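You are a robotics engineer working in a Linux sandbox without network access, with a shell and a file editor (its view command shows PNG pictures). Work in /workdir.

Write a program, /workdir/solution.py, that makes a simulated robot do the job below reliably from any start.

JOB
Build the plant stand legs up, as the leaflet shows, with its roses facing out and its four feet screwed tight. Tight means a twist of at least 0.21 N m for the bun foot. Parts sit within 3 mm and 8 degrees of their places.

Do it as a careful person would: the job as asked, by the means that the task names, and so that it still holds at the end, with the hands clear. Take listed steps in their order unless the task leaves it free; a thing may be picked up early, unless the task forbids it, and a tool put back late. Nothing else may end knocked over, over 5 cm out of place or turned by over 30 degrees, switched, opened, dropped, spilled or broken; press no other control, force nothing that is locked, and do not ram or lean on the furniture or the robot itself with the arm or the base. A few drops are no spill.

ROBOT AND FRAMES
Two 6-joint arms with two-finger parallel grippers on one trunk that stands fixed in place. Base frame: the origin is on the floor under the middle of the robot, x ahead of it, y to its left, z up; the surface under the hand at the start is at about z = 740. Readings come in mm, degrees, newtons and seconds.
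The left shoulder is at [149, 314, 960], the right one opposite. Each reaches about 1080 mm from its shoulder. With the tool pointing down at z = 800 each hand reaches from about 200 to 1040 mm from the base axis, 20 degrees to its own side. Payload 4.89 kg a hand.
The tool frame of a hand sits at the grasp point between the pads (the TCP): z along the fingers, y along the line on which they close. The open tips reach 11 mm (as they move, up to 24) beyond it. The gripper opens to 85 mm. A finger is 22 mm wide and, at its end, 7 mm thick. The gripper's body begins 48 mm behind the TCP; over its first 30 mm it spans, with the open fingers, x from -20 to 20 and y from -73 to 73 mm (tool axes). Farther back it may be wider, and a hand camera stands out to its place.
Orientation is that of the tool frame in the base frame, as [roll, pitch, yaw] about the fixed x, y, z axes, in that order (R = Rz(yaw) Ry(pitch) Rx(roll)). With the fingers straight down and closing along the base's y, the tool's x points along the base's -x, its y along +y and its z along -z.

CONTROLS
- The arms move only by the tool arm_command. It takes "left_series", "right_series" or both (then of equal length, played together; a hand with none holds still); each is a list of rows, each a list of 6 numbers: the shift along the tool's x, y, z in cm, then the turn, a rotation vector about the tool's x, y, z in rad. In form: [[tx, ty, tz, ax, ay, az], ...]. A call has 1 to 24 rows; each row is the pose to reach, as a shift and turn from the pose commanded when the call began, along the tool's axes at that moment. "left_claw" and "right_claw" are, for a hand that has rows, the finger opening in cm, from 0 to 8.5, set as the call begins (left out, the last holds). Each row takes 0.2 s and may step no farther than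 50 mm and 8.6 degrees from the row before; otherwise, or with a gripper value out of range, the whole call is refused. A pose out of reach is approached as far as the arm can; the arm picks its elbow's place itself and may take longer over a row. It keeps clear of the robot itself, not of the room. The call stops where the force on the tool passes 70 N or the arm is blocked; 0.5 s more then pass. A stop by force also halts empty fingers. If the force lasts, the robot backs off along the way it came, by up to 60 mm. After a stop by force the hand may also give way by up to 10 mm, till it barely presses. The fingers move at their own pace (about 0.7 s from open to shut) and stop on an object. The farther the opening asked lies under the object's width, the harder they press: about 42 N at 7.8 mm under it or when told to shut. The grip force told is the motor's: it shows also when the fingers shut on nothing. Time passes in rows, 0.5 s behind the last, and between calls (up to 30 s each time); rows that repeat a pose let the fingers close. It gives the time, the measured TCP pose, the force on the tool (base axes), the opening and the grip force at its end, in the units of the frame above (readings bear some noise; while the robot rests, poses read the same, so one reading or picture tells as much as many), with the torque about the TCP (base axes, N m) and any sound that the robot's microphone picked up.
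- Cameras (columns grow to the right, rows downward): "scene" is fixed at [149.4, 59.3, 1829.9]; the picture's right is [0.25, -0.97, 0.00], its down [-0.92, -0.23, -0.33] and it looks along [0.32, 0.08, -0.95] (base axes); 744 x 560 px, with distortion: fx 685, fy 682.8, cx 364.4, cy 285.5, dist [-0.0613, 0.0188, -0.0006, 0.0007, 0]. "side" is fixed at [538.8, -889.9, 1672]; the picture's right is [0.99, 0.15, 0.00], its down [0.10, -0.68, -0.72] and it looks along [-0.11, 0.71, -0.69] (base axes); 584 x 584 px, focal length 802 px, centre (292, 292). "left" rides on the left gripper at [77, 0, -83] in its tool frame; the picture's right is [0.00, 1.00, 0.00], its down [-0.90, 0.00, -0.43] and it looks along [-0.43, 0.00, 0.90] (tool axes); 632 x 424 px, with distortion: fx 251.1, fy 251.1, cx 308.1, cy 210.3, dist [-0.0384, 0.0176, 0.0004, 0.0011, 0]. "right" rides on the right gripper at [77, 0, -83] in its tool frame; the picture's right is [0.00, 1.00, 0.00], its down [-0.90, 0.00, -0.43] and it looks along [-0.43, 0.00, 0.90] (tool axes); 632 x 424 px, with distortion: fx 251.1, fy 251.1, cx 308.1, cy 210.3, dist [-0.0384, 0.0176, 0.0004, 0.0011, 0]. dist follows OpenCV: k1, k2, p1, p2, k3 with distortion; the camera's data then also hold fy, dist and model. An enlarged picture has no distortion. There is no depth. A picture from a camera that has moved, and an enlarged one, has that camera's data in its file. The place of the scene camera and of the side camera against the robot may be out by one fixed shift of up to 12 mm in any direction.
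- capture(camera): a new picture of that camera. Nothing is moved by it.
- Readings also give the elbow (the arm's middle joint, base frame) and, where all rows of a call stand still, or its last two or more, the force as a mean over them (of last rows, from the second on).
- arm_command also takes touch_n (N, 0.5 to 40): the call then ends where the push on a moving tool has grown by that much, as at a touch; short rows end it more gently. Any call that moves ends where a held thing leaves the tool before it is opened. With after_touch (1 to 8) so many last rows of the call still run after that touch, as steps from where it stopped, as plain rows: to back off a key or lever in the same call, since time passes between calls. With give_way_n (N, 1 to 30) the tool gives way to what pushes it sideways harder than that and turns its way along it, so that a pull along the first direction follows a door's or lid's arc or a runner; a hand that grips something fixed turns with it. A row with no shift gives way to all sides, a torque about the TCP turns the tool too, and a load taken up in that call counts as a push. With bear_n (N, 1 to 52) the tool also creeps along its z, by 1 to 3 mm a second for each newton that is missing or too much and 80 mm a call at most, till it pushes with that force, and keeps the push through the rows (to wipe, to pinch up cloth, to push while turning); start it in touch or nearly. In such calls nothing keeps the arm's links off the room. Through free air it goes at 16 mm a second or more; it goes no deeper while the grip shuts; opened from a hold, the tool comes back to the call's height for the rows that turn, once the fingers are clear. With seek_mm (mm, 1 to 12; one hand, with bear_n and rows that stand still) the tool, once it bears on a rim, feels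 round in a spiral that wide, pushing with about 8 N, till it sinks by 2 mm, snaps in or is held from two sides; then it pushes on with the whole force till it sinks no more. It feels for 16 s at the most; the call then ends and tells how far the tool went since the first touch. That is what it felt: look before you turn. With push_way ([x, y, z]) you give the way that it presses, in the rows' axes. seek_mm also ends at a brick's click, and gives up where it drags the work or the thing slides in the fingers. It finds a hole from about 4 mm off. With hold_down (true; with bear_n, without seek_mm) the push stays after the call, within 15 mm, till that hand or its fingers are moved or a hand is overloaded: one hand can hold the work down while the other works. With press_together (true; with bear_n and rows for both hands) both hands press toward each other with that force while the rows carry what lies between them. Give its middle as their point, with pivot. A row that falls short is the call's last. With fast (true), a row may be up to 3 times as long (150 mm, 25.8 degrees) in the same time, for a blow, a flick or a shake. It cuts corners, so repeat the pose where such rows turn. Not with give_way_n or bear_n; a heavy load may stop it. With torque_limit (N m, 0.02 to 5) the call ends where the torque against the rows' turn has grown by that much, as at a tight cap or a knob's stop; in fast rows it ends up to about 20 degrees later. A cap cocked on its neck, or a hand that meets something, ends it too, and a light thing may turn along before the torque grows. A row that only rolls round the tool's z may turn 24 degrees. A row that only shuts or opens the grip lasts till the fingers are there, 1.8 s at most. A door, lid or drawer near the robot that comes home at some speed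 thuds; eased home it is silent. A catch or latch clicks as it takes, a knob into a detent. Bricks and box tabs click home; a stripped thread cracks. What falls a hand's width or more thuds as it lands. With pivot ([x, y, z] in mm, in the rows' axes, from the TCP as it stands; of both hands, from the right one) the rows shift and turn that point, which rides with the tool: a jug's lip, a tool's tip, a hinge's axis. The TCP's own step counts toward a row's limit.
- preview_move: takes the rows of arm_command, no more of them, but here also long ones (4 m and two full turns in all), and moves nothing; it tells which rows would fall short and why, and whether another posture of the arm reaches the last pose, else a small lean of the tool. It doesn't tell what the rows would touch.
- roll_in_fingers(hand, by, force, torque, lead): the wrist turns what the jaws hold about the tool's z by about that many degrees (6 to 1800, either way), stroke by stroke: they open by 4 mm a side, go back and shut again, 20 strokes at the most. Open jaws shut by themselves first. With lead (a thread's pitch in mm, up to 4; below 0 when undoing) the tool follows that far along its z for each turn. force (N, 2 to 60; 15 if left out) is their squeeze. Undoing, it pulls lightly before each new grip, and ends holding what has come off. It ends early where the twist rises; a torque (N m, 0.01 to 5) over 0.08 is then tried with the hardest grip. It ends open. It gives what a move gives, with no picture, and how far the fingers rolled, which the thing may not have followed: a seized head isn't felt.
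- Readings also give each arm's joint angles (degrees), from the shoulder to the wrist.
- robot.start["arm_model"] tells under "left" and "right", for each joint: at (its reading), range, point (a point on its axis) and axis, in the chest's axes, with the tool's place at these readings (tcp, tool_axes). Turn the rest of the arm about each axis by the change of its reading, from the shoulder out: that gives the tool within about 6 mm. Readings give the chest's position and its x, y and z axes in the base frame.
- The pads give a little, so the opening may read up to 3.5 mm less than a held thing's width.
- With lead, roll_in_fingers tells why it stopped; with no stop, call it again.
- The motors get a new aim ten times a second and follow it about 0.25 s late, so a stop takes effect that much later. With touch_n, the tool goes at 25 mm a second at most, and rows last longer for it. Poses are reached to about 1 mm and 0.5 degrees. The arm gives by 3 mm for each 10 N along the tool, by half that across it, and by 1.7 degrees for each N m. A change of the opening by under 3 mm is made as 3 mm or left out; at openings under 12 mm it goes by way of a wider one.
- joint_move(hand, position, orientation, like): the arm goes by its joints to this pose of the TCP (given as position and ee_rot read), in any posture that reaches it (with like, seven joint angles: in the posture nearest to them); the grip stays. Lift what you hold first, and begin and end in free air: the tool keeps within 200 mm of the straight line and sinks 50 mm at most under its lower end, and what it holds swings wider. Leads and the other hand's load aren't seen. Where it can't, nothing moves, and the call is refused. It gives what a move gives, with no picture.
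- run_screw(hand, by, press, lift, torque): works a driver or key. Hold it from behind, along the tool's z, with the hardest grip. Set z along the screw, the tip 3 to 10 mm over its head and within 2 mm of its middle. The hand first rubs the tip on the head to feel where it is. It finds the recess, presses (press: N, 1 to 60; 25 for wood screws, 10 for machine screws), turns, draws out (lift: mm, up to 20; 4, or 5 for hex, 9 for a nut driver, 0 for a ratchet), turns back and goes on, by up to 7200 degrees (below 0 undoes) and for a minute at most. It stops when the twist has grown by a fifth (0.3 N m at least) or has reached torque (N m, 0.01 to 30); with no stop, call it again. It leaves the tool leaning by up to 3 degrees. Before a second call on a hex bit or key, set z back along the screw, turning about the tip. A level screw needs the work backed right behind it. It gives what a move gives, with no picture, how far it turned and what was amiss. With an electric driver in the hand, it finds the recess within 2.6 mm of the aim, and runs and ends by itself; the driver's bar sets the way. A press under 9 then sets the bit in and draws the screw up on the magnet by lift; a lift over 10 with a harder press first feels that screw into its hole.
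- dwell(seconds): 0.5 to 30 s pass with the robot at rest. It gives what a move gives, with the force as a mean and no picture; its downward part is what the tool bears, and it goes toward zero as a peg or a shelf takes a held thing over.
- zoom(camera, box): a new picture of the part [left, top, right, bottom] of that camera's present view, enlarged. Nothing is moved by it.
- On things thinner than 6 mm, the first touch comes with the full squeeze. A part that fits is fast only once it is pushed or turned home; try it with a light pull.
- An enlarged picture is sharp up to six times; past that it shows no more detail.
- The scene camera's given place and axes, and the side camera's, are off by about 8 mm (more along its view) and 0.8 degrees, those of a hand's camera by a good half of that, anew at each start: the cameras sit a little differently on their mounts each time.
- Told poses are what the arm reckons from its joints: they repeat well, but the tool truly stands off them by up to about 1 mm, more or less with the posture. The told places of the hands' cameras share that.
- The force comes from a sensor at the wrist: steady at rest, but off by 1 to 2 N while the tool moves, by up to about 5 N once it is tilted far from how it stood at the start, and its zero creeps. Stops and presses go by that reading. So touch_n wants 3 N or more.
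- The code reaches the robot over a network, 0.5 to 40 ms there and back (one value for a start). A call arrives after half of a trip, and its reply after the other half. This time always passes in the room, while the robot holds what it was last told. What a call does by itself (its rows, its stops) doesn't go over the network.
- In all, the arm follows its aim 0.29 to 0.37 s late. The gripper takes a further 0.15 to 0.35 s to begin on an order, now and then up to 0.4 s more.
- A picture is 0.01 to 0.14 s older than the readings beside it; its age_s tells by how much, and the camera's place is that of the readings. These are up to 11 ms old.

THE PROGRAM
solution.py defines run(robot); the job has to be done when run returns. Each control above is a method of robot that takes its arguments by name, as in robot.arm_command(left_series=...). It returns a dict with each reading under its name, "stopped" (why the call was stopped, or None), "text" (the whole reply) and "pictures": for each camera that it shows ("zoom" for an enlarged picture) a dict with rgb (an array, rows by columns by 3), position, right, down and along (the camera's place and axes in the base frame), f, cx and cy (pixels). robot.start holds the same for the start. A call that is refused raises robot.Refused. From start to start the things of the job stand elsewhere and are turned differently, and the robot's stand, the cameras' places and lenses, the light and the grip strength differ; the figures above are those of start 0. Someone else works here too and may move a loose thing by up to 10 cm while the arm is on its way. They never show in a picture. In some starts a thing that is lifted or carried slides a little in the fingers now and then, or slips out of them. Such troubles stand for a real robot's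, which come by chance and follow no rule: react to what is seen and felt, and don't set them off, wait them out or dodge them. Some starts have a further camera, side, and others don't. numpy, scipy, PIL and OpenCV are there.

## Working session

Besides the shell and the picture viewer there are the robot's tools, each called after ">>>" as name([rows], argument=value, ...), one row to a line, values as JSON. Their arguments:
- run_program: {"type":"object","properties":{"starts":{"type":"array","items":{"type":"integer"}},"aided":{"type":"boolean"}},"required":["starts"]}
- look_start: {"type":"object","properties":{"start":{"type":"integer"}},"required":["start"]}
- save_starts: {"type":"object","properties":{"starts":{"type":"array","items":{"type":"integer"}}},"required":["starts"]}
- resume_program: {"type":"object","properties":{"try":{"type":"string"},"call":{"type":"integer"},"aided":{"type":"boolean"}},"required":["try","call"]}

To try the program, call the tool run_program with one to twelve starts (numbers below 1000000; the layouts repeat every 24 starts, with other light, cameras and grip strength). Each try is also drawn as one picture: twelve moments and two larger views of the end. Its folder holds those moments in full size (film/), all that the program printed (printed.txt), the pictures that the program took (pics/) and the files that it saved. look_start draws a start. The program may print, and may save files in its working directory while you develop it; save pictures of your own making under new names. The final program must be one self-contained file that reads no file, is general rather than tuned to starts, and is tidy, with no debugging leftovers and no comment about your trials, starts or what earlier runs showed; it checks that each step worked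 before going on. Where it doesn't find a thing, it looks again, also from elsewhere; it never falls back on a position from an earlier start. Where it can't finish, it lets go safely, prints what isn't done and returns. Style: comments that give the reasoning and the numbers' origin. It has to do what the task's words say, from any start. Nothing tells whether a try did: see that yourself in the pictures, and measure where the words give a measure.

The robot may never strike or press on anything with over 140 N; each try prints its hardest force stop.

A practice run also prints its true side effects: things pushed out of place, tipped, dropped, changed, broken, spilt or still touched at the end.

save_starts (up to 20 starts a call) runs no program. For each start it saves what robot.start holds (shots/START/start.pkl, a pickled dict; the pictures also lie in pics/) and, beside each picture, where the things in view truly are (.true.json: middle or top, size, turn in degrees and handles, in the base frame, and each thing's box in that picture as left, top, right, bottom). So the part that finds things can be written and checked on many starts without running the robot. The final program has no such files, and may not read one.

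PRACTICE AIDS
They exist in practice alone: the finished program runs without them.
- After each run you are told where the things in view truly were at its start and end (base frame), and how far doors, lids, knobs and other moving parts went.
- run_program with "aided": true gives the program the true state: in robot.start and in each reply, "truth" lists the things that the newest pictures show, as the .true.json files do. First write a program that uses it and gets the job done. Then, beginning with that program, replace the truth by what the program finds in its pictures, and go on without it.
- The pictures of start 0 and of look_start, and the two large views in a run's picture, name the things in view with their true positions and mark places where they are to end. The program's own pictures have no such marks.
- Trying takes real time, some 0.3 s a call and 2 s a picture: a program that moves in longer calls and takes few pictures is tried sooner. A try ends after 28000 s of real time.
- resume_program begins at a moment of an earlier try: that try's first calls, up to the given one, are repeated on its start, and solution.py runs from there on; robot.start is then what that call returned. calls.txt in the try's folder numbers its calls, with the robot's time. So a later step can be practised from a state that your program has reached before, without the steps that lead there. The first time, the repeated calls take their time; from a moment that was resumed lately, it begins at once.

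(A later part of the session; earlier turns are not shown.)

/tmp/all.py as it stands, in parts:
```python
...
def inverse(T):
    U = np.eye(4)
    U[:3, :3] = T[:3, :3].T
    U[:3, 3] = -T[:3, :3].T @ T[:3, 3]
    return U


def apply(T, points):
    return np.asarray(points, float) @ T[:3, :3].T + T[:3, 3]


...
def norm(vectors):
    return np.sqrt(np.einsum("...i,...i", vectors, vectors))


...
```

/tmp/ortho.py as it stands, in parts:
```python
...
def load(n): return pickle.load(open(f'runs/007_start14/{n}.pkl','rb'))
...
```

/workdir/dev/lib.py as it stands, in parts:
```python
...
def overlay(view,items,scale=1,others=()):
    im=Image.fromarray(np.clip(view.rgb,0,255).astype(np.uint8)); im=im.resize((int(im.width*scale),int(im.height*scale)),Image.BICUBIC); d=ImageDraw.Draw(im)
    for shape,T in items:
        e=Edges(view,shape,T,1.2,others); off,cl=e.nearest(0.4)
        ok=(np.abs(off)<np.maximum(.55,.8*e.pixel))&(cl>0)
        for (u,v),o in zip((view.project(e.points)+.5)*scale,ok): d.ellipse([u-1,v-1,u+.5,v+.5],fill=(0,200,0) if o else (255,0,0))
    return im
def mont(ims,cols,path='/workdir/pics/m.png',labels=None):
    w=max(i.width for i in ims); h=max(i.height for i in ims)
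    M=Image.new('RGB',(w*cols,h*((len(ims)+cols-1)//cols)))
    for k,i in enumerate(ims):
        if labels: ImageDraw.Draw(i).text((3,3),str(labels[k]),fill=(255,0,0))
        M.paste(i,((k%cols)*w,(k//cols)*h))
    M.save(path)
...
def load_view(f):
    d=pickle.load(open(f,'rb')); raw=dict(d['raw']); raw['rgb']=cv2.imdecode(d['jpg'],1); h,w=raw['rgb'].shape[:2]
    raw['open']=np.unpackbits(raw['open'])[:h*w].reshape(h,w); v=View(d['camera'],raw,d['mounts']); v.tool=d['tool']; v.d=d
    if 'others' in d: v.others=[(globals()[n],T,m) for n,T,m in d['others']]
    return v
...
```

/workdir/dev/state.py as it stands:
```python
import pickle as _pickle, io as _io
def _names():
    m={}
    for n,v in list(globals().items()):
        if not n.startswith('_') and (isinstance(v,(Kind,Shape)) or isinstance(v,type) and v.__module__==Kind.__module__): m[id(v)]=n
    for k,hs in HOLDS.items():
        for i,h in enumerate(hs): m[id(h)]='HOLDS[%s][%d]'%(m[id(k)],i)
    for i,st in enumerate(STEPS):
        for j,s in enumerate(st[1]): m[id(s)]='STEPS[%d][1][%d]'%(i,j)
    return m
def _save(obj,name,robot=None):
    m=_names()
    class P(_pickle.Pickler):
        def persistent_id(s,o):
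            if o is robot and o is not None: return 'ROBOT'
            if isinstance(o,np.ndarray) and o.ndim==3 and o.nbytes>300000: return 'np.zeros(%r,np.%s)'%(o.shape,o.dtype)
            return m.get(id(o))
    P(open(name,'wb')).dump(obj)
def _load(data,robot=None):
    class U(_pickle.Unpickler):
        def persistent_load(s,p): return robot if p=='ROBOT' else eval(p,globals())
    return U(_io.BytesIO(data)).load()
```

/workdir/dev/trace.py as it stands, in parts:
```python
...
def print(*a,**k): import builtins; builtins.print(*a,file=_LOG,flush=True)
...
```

```bash
cd /workdir; sed -n '/c37 PICK/,/c52/p' runs/030_start32/log.txt | cut -c1-170; sed -n '/c275 PICK/,/c300/p' runs/030_start32/log.txt | cut -c1-170; cat dev/raw.py; python3 - <<'EOF'
exec(open('/workdir/dev/lib.py').read())
fs=[]
for r,ns in (('030_start32',(46,47,287,288)),('030_start39',(470,)),('030_start45',(102,)),('030_start24',(257,258)),('030_start35',(539,))):
    for n in ns:
        g=glob.glob(f'/workdir/runs/{r}/v{n:04d}_*.h.pkl'); print(r,n,g); fs+=g
ims=[]
for f in fs:
    v=load_view(f); ims.append(overlay(v,[(globals()[f.rsplit('_',1)[1].split('.')[0]],v.d['T'])],1))
mont(ims,3,labels=[f[-30:] for f in fs])
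EOF
```

```text
  87 c37 PICK corner block [537. 275. 761.] left lean -20 z 9 cost 1.2
  95 c40    fit BLOCK 0.90 [-0.1  0.9  0.1 -0.   0.   0. ]
 103 c46    held 0.69 [-2.1 -0.1  0.5 -3.5]
 107 c47    held 0.71 [  0.7  -0.1   0.9 -91.6]
 107 c47    sight True  slip 0.8 95.2 | true-taken [ 0.4 -0.1  1.9] true-est [ 7.2  0.2 -7.6] tilt true 0 est 84.7 taken 0.1
 107 c47 TROUBLE the corner block has slid in the fingers
the corner block has slid in the fingers
 107 c47 set down at [ 584. -201.  741.]
 107 c47 NOTE arc of 48
 115 c49    held 0.56 [-0. -0.  0. -0.]
 118 c50    held 0.72 [ -0.9  -0.1  -2.1 -19.1]
 118 c50    sight True  slip 3.0 114.3 | true-taken [0.3 0.1 1.4] true-est [10.6  0.5 -5.9] tilt true 0 est 65.4 taken 0.3
 118 c50 NOTE arc of 58
 134 c61    fit BLOCK 0.95 [-1.3  0.3 -0.3  0.  -0.  -0.2]
 137 c61 PICK corner block [ 584. -201.  761.] left lean -20 z 9 cost 0.8
 141 c63    fit BLOCK 0.91 [-1.1 -0.4  0.1  0.  -0.1 -0.2]
 148 c69    held 0.88 [ 0. -0. -0.  0.]
 148 c69    sight True  slip 0.0 0.0 | true-taken [-1.3  0.4  0.7] true-est [-1.3  0.4  0.7] tilt true 0 est 0.2 taken 0.2
 148 c69    aim [-23.5  40.   -8.5] open 32.0
 154 c72    held 0.95 [0. 0. 0. 0.]
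 155 c72    fit BLOCK 0.97 [-0.1 -1.7 -0.3  0.2 -0.3  0.5]
 155 c72    fit BLOCK 0.97 [ 0.  -0.  -0.   0.  -0.   0.1]
 155 c72    sight True C slip 1.6 0.7 | true-taken [-1.  -0.2  0.9] true-est [-0.8  1.5  0.6] tilt true 0 est 0.5 taken 0.2
 155 c73    fit STAND 0.86 [ 0.2 -0.8 -0.  -0.  -0.   0. ]
 156 c74    fit TIPS 0.92 [-0.3 -0.4 -0.  -0.  -0.  -0. ]
 166 c83    mouth True -7.5 [ 0.6  0.3 -0.1] 
 172 c86    down 14.0 0.7 [ 0.4  0.3 -0.2]
 175 c90    fit STAND 0.87 [-0.4 -0.   0.   0.   0.  -0.1]
 175 c91    fit BLOCK 0.98 [ 0.2 -0.7 -0.9  0.  -0.  -1.9]
 179 c91 PICK corner block [545. 146. 761.] left lean -20 z 9 cost 1.5
 184 c94    fit BLOCK 0.95 [-0.4  0.8  0.  -0.   0.1 -0.1]
 190 c100    held 0.78 [0. 0. 0. 0.]
 190 c100    sight True  slip 0.0 0.0 | true-taken [-0.   0.2  1.6] true-est [-0.   0.2  1.6] tilt true 0 est 0.2 taken 0.2
 190 c100    aim [-23.5  40.   -8.5] open 32.0
 197 c102    held 0.79 [ 0. -0.  0. -0.]
 197 c102    fit BLOCK 0.82 [-0.5 -0.1 -0.5 -0.1  0.   0.5]
 197 c102    fit BLOCK 0.82 [-0.  -0.  -0.1 -0.1  0.1  0.3]
 197 c102    sight True C slip 0.8 0.8 | true-taken [0.3 0.4 1.8] true-est [0.7 1.  1.3] tilt true 0 est 0.2 taken 0.1
 198 c103    fit STAND 0.81 [-0.9  0.1 -0.  -0.  -0.  -0. ]
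 199 c104    fit TIPS 0.93 [ 0.1  0.2 -0.  -0.   0.   0. ]
 208 c113    mouth True -7.4 [1.2 0.9 0. ] 
 215 c116    down 14.0 -0.3 [ 1.2  0.5 -0.3]
 218 c120    fit STAND 0.85 [ 0.6 -0.2  0.   0.   0.  -0.2]
 218 c121    fit BLOCK 0.97 [-0.4  1.1 -0.8 -0.  -0.  -2.1]
 234 c121 PICK corner block [862. 512. 761.] left lean 37 z 21 cost 0.0
 244 c124    fit BLOCK 0.71 [ 1.5 -1.3 -0.2  0.1 -0.1  0.3]
 249 c129    sight False  slip 0.0 0.0
 249 c129 set down at [ 584. -201.  741.]
 256 c131    sight False  slip 0.0 0.0
 263 c138    fit BLOCK 0.23 [ 1.9 -1.2  1.   0.  -0.   0.3]
 263 c138 TROUBLE the corner block has not stayed where it was put
the corner block has not stayed where it was put
 277 c152 survey missing {} clutter 4 top[68] lea[81] boa[80] rac[53] blo[95, 75] apr[87, 97, 70, 78] leg[83, 74, 78, 75] rai[96, 80] foo[97, 96, 100, 96]
 278 c152 PICK corner block [ 588. -210.  761.] right lean -20 z 9 cost 0.7
 281 c154    fit BLOCK 0.97 [-0.3  1.1  0.1  0.  -0.   0. ]
 286 c160    held 0.93 [ 0.  0. -0. -0.]
 286 c160    sight True  slip 0.0 0.0 | true-taken [-0.   0.3  1.5] true-est [-0.   0.3  1.5] tilt true 0 est 0.2 taken 0.2
 286 c160    aim [-0. 58.  0.] open 32.0
 290 c162    held 0.87 [-0.  0.  0.  0.]
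 290 c162    fit BLOCK 0.90 [ 0.1 -1.  -0.3  0.2 -0.1  0.3]
 290 c162    fit BLOCK 0.91 [ 0.  -0.  -0.  -0.  -0.1  0.1]
 290 c162    sight True C slip 1.0 0.5 | true-taken [-0.1  0.5  1.5] true-est [-1.   0.8  1. ] tilt true 0 est 0.2 taken 0.1
 291 c163    fit STAND 0.76 [-0.1  1.5 -0.  -0.   0.   0.1]
 292 c164    fit TIPS 0.77 [ 0.3 -0.1  0.   0.   0.   0. ]
 300 c173    mouth True -8.3 [-1.8  0.3 -0.3] 
 305 c176    down 14.0 -0.5 [-1.9  0.2  0.3]
 308 c180    fit STAND 0.75 [ 0.3 -0.5 -0.  -0.   0.  -0.1]
 309 c181    fit BLOCK 0.96 [ 0.2 -0.6 -1.1  0.  -0.   1.1]
 331 c181 PICK corner block [654. 439. 761.] left lean -8 z 14 cost 0.0
 342 c184    fit BLOCK 0.94 [ 0.4 -0.6  0.1 -0.  -0.1  0.2]
 348 c190    sight False  slip 0.0 0.0
 348 c190 set down at [ 584. -201.  741.]
 352 c192    sight False  slip 0.0 0.0
 358 c199    fit BLOCK 0.89 [-0.1 -2.5 -0.3  0.2 -0.1 -1.8]
 358 c199 PICK corner block [ 584. -201.  761.] left lean -20 z 9 cost 0.8
 362 c202    fit BLOCK 0.98 [-0.9 -1.8 -0.   0.1 -0.  -1.8]
 368 c208    held 0.70 [ 0. -0.  0. -0.]
 370 c209    held 0.76 [ 0. -0.  0.  0.]
 370 c209    sight True  slip 0.0 0.0 | true-taken [-0.2 -0.1  1.9] true-est [-0.2 -0.1  1.9] tilt true 0 est 0.3 taken 0.3
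 370 c209    aim [-23.5  40.   -8.6] open 32.0
 378 c212    held 0.92 [-0. -0. -0. -0.]
 378 c212    fit BLOCK 0.96 [ 0.2 -2.2  0.1  0.2 -0.1  0.5]
 378 c212    fit BLOCK 0.95 [ 0.  -0.   0.1  0.  -0.1  0.2]
 378 c212    sight True C slip 2.2 0.7 | true-taken [ 0.3 -0.3  1.2] true-est [-1.8  0.2  0.6] tilt true 0 est 0.4 taken 0.3
 378 c213    fit STAND 0.77 [ 0.1 -0.8 -0.   0.   0.   0. ]
 379 c214    fit TIPS 0.85 [ 0.1 -0.2 -0.   0.  -0.   0. ]
 390 c223    mouth True -7.7 [-0.5 -0.7  0.3] 
 396 c226    down 14.0 -0.6 [-0.1 -0.6  0.5]
 398 c230    fit STAND 0.78 [-0.5  0.  -0.   0.   0.  -0. ]
 399 c231    fit BLOCK 0.98 [ 1.1  0.4 -1.1  0.   0.   1.6]
 400 c231 PICK apron [560. -56. 761.] left lean 0 z 13 cost 0.6
 403 c233    fit APRON 0.90 [-0.9  0.4 -0.   0.  -0.   0. ]
 409 c239    held 0.89 [-0.4 -0.5  1.  -0.2]
 409 c239    sight True  slip 1.2 0.2 | true-taken [-2.   0.2  1.4] true-est [-1.6  0.8  0.5] tilt true 0 est 0.3 taken 0.1
 409 c239    aim [-25.  -58.   -0.1] open 12.2
 414 c241    held 0.87 [ 0.  0.  0. -0.]
 414 c241    fit APRON 0.74 [ 0.8 -1.1  0.2  0.  -0.3  0.3]
 415 c243    fit APRON 0.84 [ 0.1 -0.4 -0.2  0.1  0.1 -0.6]
 415 c243    sight True C slip 2.5 0.4 | true-taken [-1.4 -0.3  0.9] true-est [0.1 1.6 0. ] tilt true 1 est 0.1 taken 0.4
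 416 c244    fit STAND 0.73 [-0.6 -0.7  0.  -0.  -0.   0. ]
 417 c245    fit BLOCK 0.99 [-0.2  0.  -0.   0.  -0.  -0. ]
 417 c246    fit BLOCK 0.90 [ 0.1 -0.4  0.   0.  -0.   0.1]
 430 c262    mouth True -7.9 [-0.4 -0.1  0.3] [ 3.2 -5.3  1. ]
 431 c264    down 14.0 -0.2 [-0.1  0.1  0.7]
 438 c272    proud -1.6
 440 c274    fit STAND 0.70 [ 0.  -0.3  0.  -0.   0.   0.1]
 440 c275    fit APRON 1.00 [-0.1  0.4 -0.6 -0.  -0.   0.1]
 442 c275 PICK apron [746. -11. 767.] left lean 0 z 13 cost 4.3
 445 c277    fit APRON 0.95 [-0.3 -0.3 -0.   0.  -0.1  0.1]
 450 c283    held 0.92 [ 0. -0.  0. -0.]
 450 c283    sight True  slip 0.0 0.0 | true-taken [-1.7 -0.5  1. ] true-est [-1.7 -0.5  1. ] tilt true 0 est 0.3 taken 0.3
 450 c283    aim [-25.  58.  -0.] open 12.2
 455 c285    held 0.69 [ 0.  0. -0. -0.]
 457 c286    held 0.68 [-0.1 -0.7 -1.2 61.3]
 457 c286    fit APRON 0.37 [-0.1  0.1 -0.4 -0.   0.2  0. ]
 459 c288    fit APRON 0.32 [-0.1 -0.1 -0.4  0.1  0.6 -0.1]
 459 c288    sight True C slip 1.1 62.1 | true-taken [-1.5 -0.1  1.1] true-est [-13.2   0.6 -17. ] tilt true 0 est 62.5 taken 0.5
 459 c288 TROUBLE the apron has slid in the fingers
the apron has slid in the fingers
 460 c289 set down at [ 584. -201.  741.]
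 469 c292    held 0.47 [  4.1  -0.2  -3.  -13.6]
 471 c293    held 0.54 [ 0. -0. -0. -0.]
 471 c293    sight True  slip 5.1 48.5 | true-taken [-1.6  0.1  1.3] true-est [-13.5   1.  -11.4] tilt true 62 est 13.1 taken 61.6
 477 c300    fit APRON 0.32 [-0.3 -0.5 -0.  -0.  -0.   0.5]
 477 c300 TROUBLE the apron has not stayed where it was put
the apron has not stayed where it was put
 491 c314 survey missing {} clutter 5 top[68] lea[81] boa[80] rac[53] blo[] apr[87, 78, 50] leg[83, 74, 78, 75] rai[96, 80] foo[97, 96, 100, 96]
 493 c314 PICK apron [676. -12. 767.] right lean 0 z 13 cost 4.1
 497 c316    fit APRON 0.88 [-0.3  0.7 -0.1  0.   0.   0.1]
 503 c322    held 0.80 [ 0.  0.  0. -0.]
 503 c322    sight True  slip 0.0 0.0 | true-taken [-1.  -0.3  1.1] true-est [-1.  -0.3  1.1] tilt true 0 est 0.2 taken 0.2
 503 c322    aim [-25.  58.  -0.] open 12.2
 508 c324    held 0.89 [ 0.  0.  0. -0.]
 508 c324    fit APRON 0.92 [ 0.5  0.1 -0.1  0.3 -0.2  0.3]
 510 c326    fit APRON 0.88 [ 0.2  0.   0.   0.   0.  -0.5]
 510 c326    sight True C slip 0.6 0.4 | true-taken [-0.5 -0.3  1.4] true-est [-0.4  0.4  1.4] tilt true 0 est 0.2 taken 0.1
 511 c327    fit STAND 0.74 [ 0.5  0.8  0.   0.  -0.   0. ]
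 511 c328    fit BLOCK 0.86 [-0.1  0.7  0.1  0.   0.  -0.3]
 512 c329    fit BLOCK 0.99 [-0.2  0.   0.1  0.  -0.  -0.3]
 525 c345    mouth True -7.5 [0.4 0.2 0.4] [-1.1  1.8 -0.7]
 526 c347    down 17.5 0.2 [-0.2 -0.1  0.2]
 533 c355    proud -1.4
 534 c357    fit STAND 0.69 [-0.2 -0.5  0.   0.   0.   0.1]
 535 c358    fit APRON 1.00 [-0.   0.  -0.  -0.  -0.  -0.6]
 540 c358 PICK apron [924. -68. 761.] right lean 0 z 20 cost 2.0
 544 c360    fit APRON 0.91 [ 0.3 -0.5 -0.  -0.  -0.   0.1]
 550 c366    held 0.76 [-0.  0. -0. -0.]
 550 c366    sight True  slip 0.0 0.0 | true-taken [ 0.3 -0.5  1.5] true-est [ 0.3 -0.5  1.5] tilt true 0 est 0.3 taken 0.3
 550 c366 set down at [ 584. -201.  741.]
 556 c368    held 0.77 [ 0.  0. -0. -0.]
 556 c368    sight True  slip 0.0 0.0 | true-taken [ 0.1 -0.5  0.9] true-est [ 0.1 -0.5  0.9] tilt true 0 est 0.2 taken 0.2
 561 c375    fit APRON 0.30 [ 1.  -1.1  0.1  0.   0.   0.7]
 561 c375 TROUBLE the apron has not stayed where it was put
the apron has not stayed where it was put
 576 c389 survey missing {} clutter 5 top[68] lea[81] boa[80] rac[53] blo[] apr[50, 65] leg[83, 74, 78, 75] rai[96, 80] foo[97, 96, 100, 96]
 576 c389 PICK apron [ 582. -216.  761.] left lean 0 z 13 cost 0.2
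 581 c392    fit APRON 0.49 [ 4.8 -0.2  0.   0.  -0.   0.9]
 581 c392 TROUBLE the apron is no longer where it was
the apron is no longer where it was
 595 c406 survey missing {} clutter 5 top[68] lea[81] boa[80] rac[53] blo[] apr[50, 81] leg[83, 74, 78, 75] rai[96, 80] foo[97, 96, 100, 96]
 598 c406 PICK apron [ 610. -213.  761.] right lean 25 z 20 cost 4.2
 602 c408    fit APRON 0.74 [-0.4  0.6 -0.   0.  -0.  -0.1]
 605 c414 TROUBLE the fingers shut to 4 mm on the apron
the fingers shut to 4 mm on the apron
 620 c429 survey missing {} clutter 6 top[68] lea[81] boa[80] rac[53] blo[] apr[50, 73] leg[83, 74, 78, 75] rai[96, 80] foo[97, 96, 100, 96]
 665 c429 PICK apron [ 903. -361.  761.] right lean -19 z 8 cost 0.0
 679 c432    fit APRON 0.83 [-0.3  5.6  0.  -0.  -0.   0.2]
 679 c432    fit APRON 0.17 [-1.7  0.1 -0.  -0.  -0.  -1.9]
 679 c432 TROUBLE the apron is no longer where it was
the apron is no longer where it was
 697 c449    fit RAIL 0.93 [-1.3 -0.5  0.1  0.1  0.  -0. ]
 697 c449    fit RAIL 0.92 [-1.5 -0.8  0.   0.1 -0.   0. ]
 697 c449    fit APRON 0.15 [-2.7  3.2  0.  -0.  -0.   4.1]
 697 c449    fit APRON 0.19 [ 0.5 -0.5 -0.   0.   0.   1.1]
 697 c449    fit APRON 0.31 [-3.3 -3.7 -0.   0.  -0.  -2.1]
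 697 c449    fit APRON 0.46 [-3.3 -4.8 -0.   0.  -0.  -2.6]
 697 c449    fit APRON 0.30 [-2.4 -2.6 -0.   0.  -0.  -0.9]
 700 c451    fit RAIL 0.92 [-1.9 -0.5 -0.2  0.   0.1  0. ]
 700 c451    fit APRON 0.29 [-3.7 -4.1 -0.   0.  -0.  -1.6]
 700 c451    fit APRON 0.28 [ 0.9 -0.1  0.   0.   0.  -0.9]
 700 c451    fit APRON 0.20 [-1.8 -1.6 -0.   0.  -0.  -0.6]
 700 c451    fit APRON 0.35 [-0.  -0.1 -0.   0.   0.  -0. ]
 700 c451    fit APRON 0.33 [-3.4 -2.3 -0.   0.  -0.  -0.6]
 700 c451    fit APRON 0.21 [-0.6 -0.6 -0.  -0.  -0.   0.4]
 700 c451    fit APRON 0.12 [-4.6 -7.6 -0.   0.  -0.   7.2]
 700 c451    fit APRON 0.00 [ 0. -0.  0.  0.  0.  0.]
 700 c451    fit APRON 0.00 [ 0. -0.  0.  0.  0.  0.]
 702 c453    fit RAIL 0.72 [-1.7 -0.5 -0.1  0.   0.   0.1]
 702 c453    fit APRON 0.17 [-4.4  1.3 -0.  -0.  -0.   0.5]
 702 c453    fit APRON 0.55 [-0.1 -0.5  0.  -0.  -0.  -1.2]
 702 c453    fit APRON 0.40 [ 0.9  0.8 -0.  -0.   0.  -0.1]
 702 c453    fit APRON 0.41 [-0.   0.7 -0.  -0.   0.  -1.3]
 702 c453    fit APRON 0.00 [ 0. -0.  0.  0.  0.  0.]
 702 c453    fit APRON 0.00 [0. 0. 0. 0. 0. 0.]
 703 c453    fit APRON 0.15 [ 1.   0.5  0.  -0.   0.  -0.3]
 703 c453    fit APRON 0.49 [ 2.3 -7.3 -0.   0.   0.  -0.7]
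 704 c455    fit RAIL 0.87 [-2.  -0.4  0.4 -0.  -0.   0.1]
 705 c455    fit APRON 0.33 [ 3.5 -1.8  0.   0.   0.  -0. ]
 705 c455    fit APRON 0.27 [ 1.9  3.7 -0.  -0.   0.  -0. ]
 705 c455    fit APRON 0.28 [ 2.9  5.5 -0.  -0.   0.   0. ]
 705 c455    fit APRON 0.31 [ 1.   0.8 -0.   0.  -0.   5.1]
 709 c455 NOTE askew at [ 969. -354.  741.] 5 []
 715 c458    fit RAIL 0.94 [-1.4 -0.3 -0.2  0.1  0.   0. ]
 715 c458    fit RAIL 0.95 [-1.5 -0.5 -0.4  0.1 -0.   0.1]
 715 c458    fit APRON 0.41 [-2.9  0.5  0.3 -0.  -0.1  4.3]
 715 c458    fit APRON 0.37 [-1.7 -5.5 -0.   0.  -0.  -0.5]
 715 c458    fit APRON 0.28 [-3.1  0.8 -0.   0.   0.  -0.8]
 715 c458    fit APRON 0.06 [ 3.2 -5.6 -0.   0.  -0.   3.4]
 715 c458    fit APRON 0.12 [-3.4  1.4 -0.   0.  -0.   0. ]
 716 c458    fit APRON 0.26 [-1.4 -3.3 -0.   0.  -0.  -0.4]
 716 c458    fit APRON 0.19 [-2.3 -3.  -0.   0.   0.  -1.9]
 716 c458    fit APRON 0.26 [-2.4  4.4  0.  -0.  -0.  -0. ]
 716 c458    fit APRON 0.33 [-5.6 -4.3 -0.   0.   0.   1.6]
 716 c458    fit APRON 0.31 [ 0.1 -8.  -0.   0.  -0.   1.1]
 716 c458    fit APRON 0.35 [ 2.2 -2.8 -0.  -0.  -0.   2.6]
 716 c458    fit APRON 0.20 [-0.  -4.  -0.  -0.  -0.  -4.1]
 716 c458    fit APRON 0.18 [-1.5  1.2  0.   0.  -0.   1.9]
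 718 c460    fit RAIL 0.92 [-2.1  0.2 -0.1 -0.   0.   0. ]
 718 c460    fit APRON 0.73 [-1.7  0.1 -0.3 -0.  -0.1  3.8]
 718 c460    fit APRON 0.35 [-2.  -5.6 -0.   0.  -0.   3.6]
 718 c460    fit APRON 0.55 [-0.3 -5.7 -0.   0.   0.   0.9]
 718 c460    fit APRON 0.31 [-2.1 -2.  -0.   0.  -0.   2. ]
 718 c460    fit APRON 0.19 [ 0.1  2.1  0.   0.  -0.   1.1]
 718 c460    fit APRON 0.24 [ 0.3 -0.5  0.   0.  -0.   0.6]
 718 c460    fit APRON 0.36 [ 0.  -0.8 -0.  -0.  -0.  -0.8]
 718 c460    fit APRON 0.38 [-3.1 -2.9 -0.   0.  -0.  -0.3]
 718 c460    fit APRON 0.37 [-0.1 -2.2 -0.   0.  -0.   0.9]
 718 c460    fit APRON 0.23 [ 2.3 -0.2  0.  -0.   0.  -0.6]
 721 c462    fit RAIL 0.86 [-1.8  1.2 -0.3 -0.1  0.1  0. ]
 721 c462    fit RAIL 0.81 [-1.8  1.  -0.4  0.   0.1  0.1]
 721 c462    fit APRON 0.15 [-3.8 -1.1 -0.  -0.   0.   0.8]
 721 c462    fit APRON 0.56 [-2.2  0.5 -0.  -0.  -0.  -2.7]
 722 c462    fit APRON 0.39 [-0.5  1.8 -0.  -0.   0.  -0. ]
 722 c462    fit APRON 0.37 [-3.1  3.  -0.  -0.  -0.  -2.7]
 722 c462    fit APRON 0.23 [-0.1 -4.5  0.   0.  -0.  -1.4]
 722 c462    fit APRON 0.27 [-3.1 -5.3  0.  -0.  -0.   5.6]
 722 c462    fit APRON 0.23 [-2.1 -0.2 -0.   0.  -0.   1.2]
 722 c462    fit APRON 0.16 [ 1.8 -3.3  0.   0.   0.  -0.9]
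 722 c462    fit APRON 0.16 [-2.2  3.7 -0.  -0.  -0.   2.3]
 722 c462    fit APRON 0.19 [ 0.9  2.9 -0.  -0.   0.   3.1]
 722 c462    fit APRON 0.25 [-1.8 -3.6  0.   0.   0.   4.6]
 722 c462    fit APRON 0.19 [ 2.8  0.8 -0.   0.   0.  -0.3]
 722 c462    fit APRON 0.20 [-0.4 -0.8  0.   0.   0.  -1.8]
 724 c464    fit RAIL 0.94 [-0.7  0.1  0.2 -0.   0.  -0. ]
 724 c464    fit APRON 0.77 [-1.9  0.5  0.6 -0.  -0.   1.7]
 724 c464    fit APRON 0.45 [-0.6  2.1 -0.  -0.   0.   1. ]
 725 c464    fit APRON 0.36 [ 3.3  0.3 -0.  -0.  -0.   0.6]
 725 c464    fit APRON 0.36 [ 3.7  2.6 -0.  -0.  -0.   0.3]
 725 c464    fit APRON 0.38 [-2.8 -1.6  0.  -0.  -0.  -3. ]
 725 c464    fit APRON 0.43 [-0.5  1.9  0.   0.  -0.   0.8]
 725 c464    fit APRON 0.40 [-1.5  0.4  0.   0.  -0.   1. ]
 725 c464    fit APRON 0.35 [ 4.6 -0.2  0.  -0.   0.   0. ]
 725 c464    fit APRON 0.50 [-1.3 -0.3 -0.  -0.  -0.   0.3]
 725 c464    fit APRON 0.33 [-1.3  1.9 -0.  -0.  -0.   0.5]
 725 c464    fit APRON 0.35 [-3.1  2.7 -0.  -0.  -0.   0.1]
 725 c464    fit APRON 0.20 [ 0.5 -4.2  0.   0.  -0.   4. ]
 725 c464    fit APRON 0.21 [-0.6 -2.2  0.  -0.  -0.  -5.4]
 725 c464    fit APRON 0.19 [ 1.7 -1.2 -0.   0.  -0.  -2.2]
 725 c464    fit APRON 0.12 [ 1.9 -1.7 -0.   0.   0.  -4.9]
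 725 c464    fit APRON 0.20 [ 1.6 -5.3  0.   0.  -0.   2.9]
 725 c464    fit APRON 0.25 [-2.7 -0.2  0.   0.   0.  -1.2]
 725 c464    fit APRON 0.30 [-3.5 -2.8  0.   0.   0.   0.3]
 725 c464    fit APRON 0.29 [ 1.5 -0.6 -0.  -0.  -0.  -1.8]
 725 c464    fit APRON 0.28 [ 0.2 -1.  -0.   0.   0.  -2.6]
 731 c464 NOTE askew at [ 678. -381.  741.] 5 []
 737 c467    fit APRON 0.48 [-1.3  0.4 -0.3 -0.  -0.1  2.8]
 737 c467    fit APRON 0.46 [-1.2 -4.7 -0.   0.  -0.   0.7]
 737 c467    fit APRON 0.34 [-3.4 -7.5 -0.   0.  -0.   0.1]
 737 c467    fit APRON 0.46 [ 1.  -3.  -0.   0.  -0.   0.7]
 737 c467    fit APRON 0.39 [-5.5 -0.9 -0.   0.  -0.   0.4]
 737 c467    fit APRON 0.28 [-0.1  2.   0.   0.  -0.  -5.3]
 737 c467    fit APRON 0.10 [-0.5  2.   0.   0.   0.   2. ]
 737 c467    fit APRON 0.11 [ 2.3  2.6  0.   0.  -0.   3.8]
 737 c467    fit APRON 0.22 [ 0.9 -2.  -0.   0.  -0.  -0.6]
 737 c467    fit APRON 0.38 [ 1.6 -1.7  0.   0.   0.  -1.4]
 737 c467    fit APRON 0.37 [ 0.8  2.7  0.  -0.   0.   0.4]
 737 c467    fit APRON 0.39 [ 1.7  0.2  0.  -0.   0.  -0.6]
 737 c467    fit APRON 0.52 [ 1.4  6.7  0.  -0.   0.   2.3]
 737 c467 survey missing {} clutter 6 top[68] lea[81] boa[80] rac[53] blo[] apr[73, 52] leg[83, 74, 78, 75] rai[96, 80] foo[97, 96, 100, 96]
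 801 c467 TROUBLE no hand can get at a apron
no hand can get at a apron
 828 c482    fit RAIL 0.86 [-1.4  0.6 -0.4 -0.   0.1  0.1]
 829 c482    fit APRON 0.74 [-0.  -0.3 -0.1  0.  -0.1  4. ]
 829 c482    fit APRON 0.55 [-0.3 -5.  -0.   0.  -0.   0.8]
 829 c482    fit APRON 0.41 [-2.  -5.8 -0.   0.  -0.   0.9]
 829 c482    fit APRON 0.56 [ 1.1 -2.  -0.   0.   0.   0.1]
 829 c482    fit APRON 0.26 [-0.9  0.4  0.   0.  -0.   0.3]
 832 c484    fit RACK 0.95 [ 0.2  0.2  0.   0.  -0.   0.1]
 832 c484    fit RAIL 0.71 [-0.6  0.5  0.5  0.1  0.   0.1]
 832 c484    fit RAIL 0.93 [-0.5  0.2  0.4  0.1 -0.   0.1]
 832 c484    fit APRON 0.66 [-1.9  0.4  0.5  0.1 -0.1  4.3]
 832 c484    fit APRON 0.38 [-2.9 -2.4  0.   0.  -0.   0.7]
 832 c484    fit APRON 0.32 [-3.2  3.9  0.  -0.  -0.   0.1]
 832 c484    fit APRON 0.24 [-6.  -5.3 -0.  -0.  -0.   0.7]
 832 c484    fit APRON 0.34 [-0.  -5.  -0.   0.  -0.   0.1]
 832 c484    fit APRON 0.27 [-1.2 -3.  -0.  -0.  -0.   2.6]
 832 c484    fit APRON 0.42 [-2.8 -1.2  0.   0.  -0.   1.1]
 832 c484    fit APRON 0.27 [-0.8 -4.   0.  -0.   0.  -0.3]
 832 c484    fit APRON 0.25 [-4.5 -2.7  0.   0.  -0.   1.8]
 832 c484    fit APRON 0.23 [ 2.8  1.  -0.   0.   0.   1.7]
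 835 c486    fit RAIL 0.82 [-1.4  0.8 -0.3  0.   0.1  0. ]
 835 c486    fit APRON 0.57 [ 1.4 -0.3  0.2  0.  -0.   3. ]
 835 c486    fit APRON 0.56 [0.6 1.9 0.  0.  0.  1. ]
 835 c486    fit APRON 0.71 [-0.8 -6.   0.   0.  -0.   1.1]
 835 c486    fit APRON 0.50 [-4.3 -5.5 -0.  -0.  -0.   3.5]
 835 c486    fit APRON 0.76 [ 2.3 -0.6  0.  -0.  -0.  -2.4]
 835 c486    fit APRON 0.30 [ 1.5 -0.   0.  -0.   0.   2. ]
 835 c486    fit APRON 0.28 [ 1.9  0.   0.  -0.   0.  -1.2]
 835 c486    fit APRON 0.21 [ 1.7 -3.   0.   0.   0.   2.8]
 835 c486    fit APRON 0.18 [-1.4 -0.1 -0.   0.  -0.   2.1]
 835 c486    fit APRON 0.18 [ 3.3 -1.2  0.   0.  -0.   1.7]
 835 c486    fit APRON 0.21 [-2.8 -0.2 -0.   0.   0.   1.7]
 835 c486    fit APRON 0.41 [ 8.3  2.6  0.  -0.   0.   1.9]
 835 c486    fit APRON 0.46 [ 1.7 -0.1  0.  -0.   0.   3.6]
 835 c486    fit APRON 0.21 [-8.4  3.7 -0.  -0.  -0.   3.8]
 835 c486    fit APRON 0.22 [ 5.6 -3.6  0.   0.  -0.   4.1]
 835 c486    fit APRON 0.29 [ 6.2 -1.7  0.  -0.  -0.   0.8]
 835 c486    fit APRON 0.25 [-1.9 -1.6 -0.  -0.   0.   1.1]
 835 c486    fit APRON 0.29 [-0.4 -1.3 -0.   0.  -0.   3.7]
 835 c486    fit APRON 0.62 [ 2.9  1.6  0.   0.  -0.   0.1]
 835 c486 NOTE askew at [ 563. -173.  741.] 3 []
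 835 c486 survey missing {} clutter 6 top[68] lea[81] boa[80] rac[53] blo[] apr[73, 62] leg[83, 74, 78, 75] rai[96, 80] foo[97, 96, 100, 96]
 911 c486 TROUBLE no hand can get at a apron
no hand can get at a apron
 939 c501    fit APRON 0.78 [-0.3 -0.  -0.1  0.  -0.1  4.1]
 940 c501    fit APRON 0.51 [-1.4 -5.5 -0.   0.   0.   0.8]
 940 c501    fit APRON 0.40 [-2.8 -3.8 -0.   0.  -0.   0.9]
 940 c501    fit APRON 0.51 [ 1.  -3.1 -0.   0.   0.   0. ]
 940 c501    fit APRON 0.15 [-1.5 -4.9 -0.   0.  -0.  -0. ]
 943 c503    fit RACK 0.96 [ 0.4  0.   0.   0.1 -0.   0.1]
 943 c503    fit RAIL 0.76 [-0.6  0.1  0.3  0.1  0.   0.1]
 943 c503    fit RAIL 0.94 [-0.4 -0.1  0.3  0.1 -0.   0.2]
 943 c503    fit APRON 0.68 [-1.9  0.2  0.5  0.1 -0.1  4.4]
 943 c503    fit APRON 0.32 [-2.5  0.5  0.   0.  -0.   0.3]
 943 c503    fit APRON 0.30 [-3.3  2.5  0.   0.  -0.  -0.2]
 943 c503    fit APRON 0.28 [-5.8 -4.6 -0.   0.  -0.   1. ]
 943 c503    fit APRON 0.28 [-0.4 -5.2 -0.   0.  -0.   0.7]
 943 c503    fit APRON 0.26 [-3.5 -1.8 -0.  -0.  -0.   0.4]
 943 c503    fit APRON 0.38 [-4.7 -1.5  0.  -0.   0.   2.2]
 943 c503    fit APRON 0.23 [-0.  -4.1 -0.  -0.  -0.  -3.1]
 943 c503    fit APRON 0.22 [-3.8 -3.5  0.   0.   0.   3.2]
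 943 c503    fit APRON 0.30 [-0.1 -0.7  0.   0.   0.   3.9]
 947 c505    fit RAIL 0.82 [-1.4  0.6 -0.3  0.   0.1 -0. ]
 947 c505    fit APRON 0.47 [ 0.4 -0.4  0.3 -0.  -0.1  2.5]
 947 c505    fit APRON 0.55 [ 1.4  2.2  0.   0.  -0.   1. ]
 947 c505    fit APRON 0.75 [ 1.4 -4.6  0.   0.  -0.  -4.2]
 947 c505    fit APRON 0.64 [ 0.7 -4.7  0.   0.   0.  -4.3]
 947 c505    fit APRON 0.78 [-0.5  0.   0.   0.  -0.   0.1]
 947 c505    fit APRON 0.23 [ 0.4  0.3  0.  -0.  -0.   3.1]
 947 c505    fit APRON 0.22 [3.  0.3 0.  0.  0.  0.9]
 947 c505    fit APRON 0.23 [ 1.9 -2.9  0.  -0.  -0.   3.8]
 947 c505    fit APRON 0.16 [-1.9 -0.2 -0.   0.  -0.   3. ]
 947 c505    fit APRON 0.19 [-1.7 -1.9  0.  -0.  -0.   3.5]
 947 c505    fit APRON 0.47 [7.1 1.6 0.  0.  0.  1.2]
 947 c505    fit APRON 0.42 [ 1.2 -0.2  0.  -0.   0.   4.2]
 947 c505    fit APRON 0.20 [-9.9  4.7 -0.  -0.  -0.   4. ]
 947 c505    fit APRON 0.22 [ 5.9 -4.8  0.   0.   0.   4.5]
 947 c505    fit APRON 0.27 [ 5.1 -1.9  0.  -0.  -0.   2.5]
 947 c505    fit APRON 0.30 [ 0.7 -0.6  0.  -0.   0.   1.4]
 947 c505    fit APRON 0.30 [-0.1 -1.3 -0.   0.   0.   3.3]
 947 c505    fit APRON 0.57 [ 4.2 -0.6  0.  -0.  -0.  -0. ]
 947 c505 NOTE askew at [ 562. -173.  741.] 3 []
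 947 c505 survey missing {} clutter 6 top[68] lea[81] boa[80] rac[53] blo[] apr[73, 57] leg[83, 74, 78, 75] rai[96, 80] foo[97, 96, 100, 96]
1017 c505 TROUBLE no hand can get at a apron
no hand can get at a apron
1045 c520    fit RAIL 0.79 [-1.6  0.3 -0.1  0.   0.   0. ]
 442 c275 PICK apron [746. -11. 767.] left lean 0 z 13 cost 4.3
 445 c277    fit APRON 0.95 [-0.3 -0.3 -0.   0.  -0.1  0.1]
 450 c283    held 0.92 [ 0. -0.  0. -0.]
 450 c283    sight True  slip 0.0 0.0 | true-taken [-1.7 -0.5  1. ] true-est [-1.7 -0.5  1. ] tilt true 0 est 0.3 taken 0.3
 450 c283    aim [-25.  58.  -0.] open 12.2
 455 c285    held 0.69 [ 0.  0. -0. -0.]
 457 c286    held 0.68 [-0.1 -0.7 -1.2 61.3]
 457 c286    fit APRON 0.37 [-0.1  0.1 -0.4 -0.   0.2  0. ]
 459 c288    fit APRON 0.32 [-0.1 -0.1 -0.4  0.1  0.6 -0.1]
 459 c288    sight True C slip 1.1 62.1 | true-taken [-1.5 -0.1  1.1] true-est [-13.2   0.6 -17. ] tilt true 0 est 62.5 taken 0.5
 459 c288 TROUBLE the apron has slid in the fingers
the apron has slid in the fingers
 460 c289 set down at [ 584. -201.  741.]
 469 c292    held 0.47 [  4.1  -0.2  -3.  -13.6]
 471 c293    held 0.54 [ 0. -0. -0. -0.]
 471 c293    sight True  slip 5.1 48.5 | true-taken [-1.6  0.1  1.3] true-est [-13.5   1.  -11.4] tilt true 62 est 13.1 taken 61.6
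 477 c300    fit APRON 0.32 [-0.3 -0.5 -0.  -0.  -0.   0.5]
"""raw.py RUN:n[,n..] ... [xS] [cN] [o]  plain pictures (o: with the fitted lines)"""
import sys; sys.path.insert(0,'/workdir/dev')
from lib import *
ims=[];labels=[]; sc=1; cols=3; ov='o' in sys.argv
for a in sys.argv[1:]:
    if a[0]=='x': sc=float(a[1:])
    elif a[0]=='c': cols=int(a[1:])
for a in sys.argv[1:]:
    if ':' not in a: continue
    r,ns=a.split(':'); run=glob.glob(f'/workdir/runs/{r.split("_")[0]}_start{r.split("_")[1]}')[0]
    for n in ns.split(','):
        fs=sorted(glob.glob(f'{run}/v{int(n):04d}*.pkl'))
        if not fs: print('none',r,n); continue
        v=load_view(fs[0]); name=fs[0].rsplit('_',1)[1][:-4].split('.')[0]
        if name=='mosaic':
            im=Image.fromarray(np.uint8(v.rgb)); im.thumbnail((int(632*sc),int(424*sc)),Image.LANCZOS)
        else: im=overlay(v,[(globals()[name],v.d['T'])] if ov else [],sc,getattr(v,'others',()))
        ims.append(im); labels.append(f'{r}:{n}')
mont(ims,min(cols,len(ims)),labels=labels)
030_start32 46 ['/workdir/runs/030_start32/v0046_BLOCK.h.pkl']
030_start32 47 ['/workdir/runs/030_start32/v0047_BLOCK.h.pkl']
030_start32 287 []
030_start32 288 []
030_start39 470 ['/workdir/runs/030_start39/v0470_LEG.h.pkl']
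030_start45 102 ['/workdir/runs/030_start45/v0102_BLOCK.h.pkl']
030_start24 257 []
030_start24 258 []
030_start35 539 ['/workdir/runs/030_start35/v0539_RAIL.h.pkl']
```

View /workdir/pics/m.png

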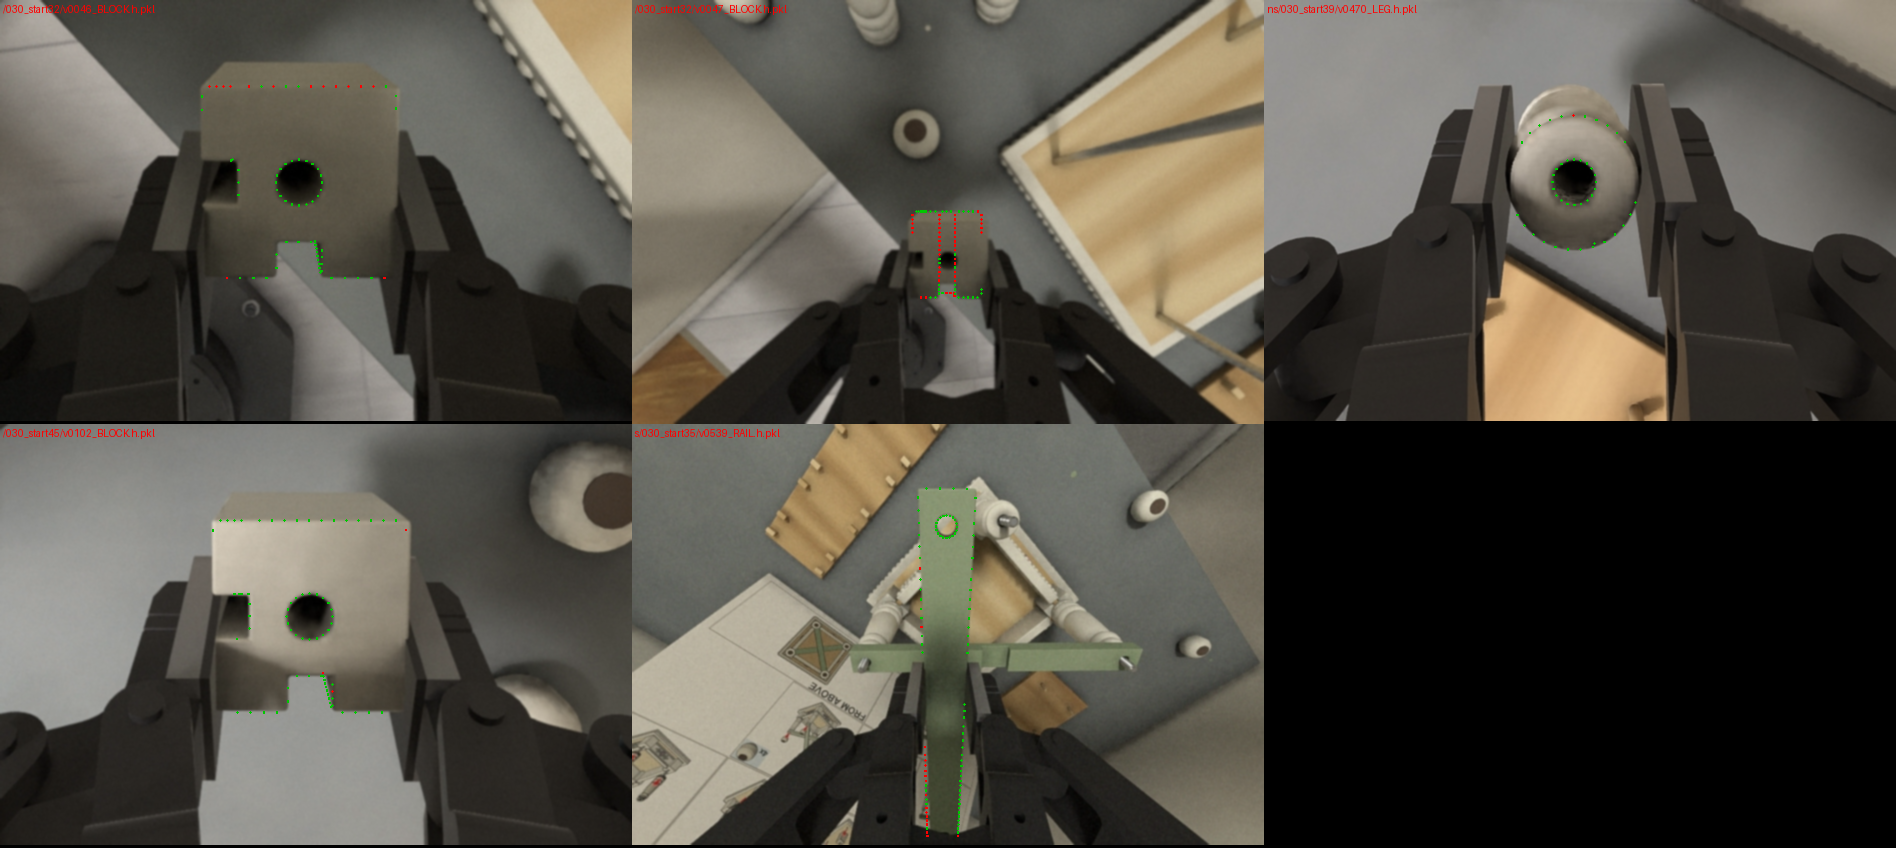

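```bash
cd /workdir; cat > /tmp/hb.py <<'EOF'
# index of held views: sequence per pick, with the pose as taken and the truth
exec(open('/workdir/dev/lib.py').read())
import re
KN={'BLOCK':'block','APRON':'apron','LEG':'leg','RAIL':'rail','FOOT':'foot'}
def index(pat):
    out=[]
    for run in sorted(glob.glob(f'/workdir/runs/{pat}')):
        picks=[int(m[1]) for m in re.finditer(r'c(\d+) PICK',open(run+'/log.txt').read())]
        last=None
        for f in sorted(glob.glob(run+'/v*.h.pkl')):
            n=int(os.path.basename(f)[1:5]); p=max([k for k in picks if k<=n]); d=pickle.load(open(f,'rb')); name=f.rsplit('_',1)[1].split('.')[0]
            if p!=last: taken=inverse(d['tool'])@d['T0']; last=p; k=0
            shape=globals()[name]; mid=apply(d['tool']@taken,shape.middle)
            c=[t for t in d['truth'] or () if KN[name] in t['name']]
            t=min(c,key=lambda t:norm(t['centre']-mid),default=None)
            if t is None or norm(t['centre']-mid)>75: continue
            tilt0=np.degrees(np.arccos(np.clip((d['tool']@taken)[2,2],-1,1)))
            out.append(dict(f=f,run=os.path.basename(run),n=n,pick=p,k=k,name=name,taken=taken,off=(t['centre']-mid),offt=(t['centre']-mid)@d['tool'][:3,:3],tilt=t['tilt'],tilt0=tilt0,whole=d['raw'].get('dist') is not None,t=t,lean=np.degrees(np.arctan2(-d['tool'][2,0],-d['tool'][2,2]))))
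            k+=1
    return out
if __name__=='__main__':
    I=index('023*')+index('030*'); pickle.dump(I,open('/tmp/hb.pkl','wb')); print(len(I),I[0]['t'])
    seen=set()
    for e in I:
        if (norm(e['off'])>3.5 or abs(e['tilt']-e['tilt0'])>2.5) and (e['run'],e['pick'],tuple((e['offt']/4).round())) not in seen:
            seen.add((e['run'],e['pick'],tuple((e['offt']/4).round())))
            print(e['run'][:3],e['run'][-2:],e['n'],e['name'],'k',e['k'],'lean %.0f'%e['lean'],'dz %.0f'%e['off'][2],'tool',e['offt'].round(),'tilt',e['tilt'],'%.0f'%e['tilt0'])
EOF
python3 /tmp/hb.py
```

```text
557 {'name': 'corner block', 'centre': [246.0, 26.0, 820.0], 'size': [32.0, 32.0, 40.0], 'yaw': 122.0, 'tilt': 0, 'foot_top_z': [800.0, 840.0]}
023 24 76 BLOCK k 2 lean -20 dz -4 tool [-1. -0.  4.] tilt 1 0
023 24 215 BLOCK k 0 lean -20 dz -4 tool [-3.  0.  3.] tilt 4 0
023 24 249 BLOCK k 0 lean -20 dz -14 tool [-6. -0. 13.] tilt 6 0
023 24 254 BLOCK k 1 lean -26 dz -15 tool [-6.  1. 13.] tilt 1 6
023 24 751 LEG k 1 lean 20 dz -4 tool [-1. -0.  5.] tilt 1 0
023 30 62 BLOCK k 1 lean -20 dz -3 tool [-3.  2.  2.] tilt 3 0
023 30 270 APRON k 1 lean 1 dz -1 tool [-4.  0.  1.] tilt 0 1
023 30 675 FOOT k 1 lean 32 dz 6 tool [ 4.  1. -9.] tilt 10 0
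023 37 41 LEG k 0 lean 20 dz -3 tool [-1.  1.  4.] tilt 0 0
023 39 88 BLOCK k 0 lean -19 dz -53 tool [-26. -21.  47.] tilt 59 0
023 39 214 BLOCK k 1 lean -20 dz -4 tool [-1. -1.  4.] tilt 178 0
023 42 45 BLOCK k 0 lean -20 dz -19 tool [-8.  0. 17.] tilt 19 0
023 42 278 BLOCK k 1 lean -20 dz -5 tool [-1. -0.  5.] tilt 0 0
023 42 394 BLOCK k 2 lean -20 dz -4 tool [ 1. -1.  5.] tilt 2 0
023 45 320 APRON k 1 lean 0 dz -1 tool [-2. -2.  1.] tilt 1 0
030 24 256 APRON k 1 lean -0 dz -38 tool [18. -0. 38.] tilt 64 0
030 24 303 APRON k 2 lean -0 dz -33 tool [35. -1. 34.] tilt 90 1
030 30 606 FOOT k 1 lean 32 dz 2 tool [-0.  1. -2.] tilt 3 0
030 35 76 BLOCK k 1 lean -20 dz -3 tool [-0.  3.  3.] tilt 4 0
030 35 105 BLOCK k 0 lean -20 dz -3 tool [-1. -0.  3.] tilt 3 0
030 39 61 BLOCK k 1 lean -20 dz -4 tool [-2.  1.  4.] tilt 3 0
030 42 177 APRON k 2 lean -0 dz 0 tool [ 0.  4. -0.] tilt 0 0
```

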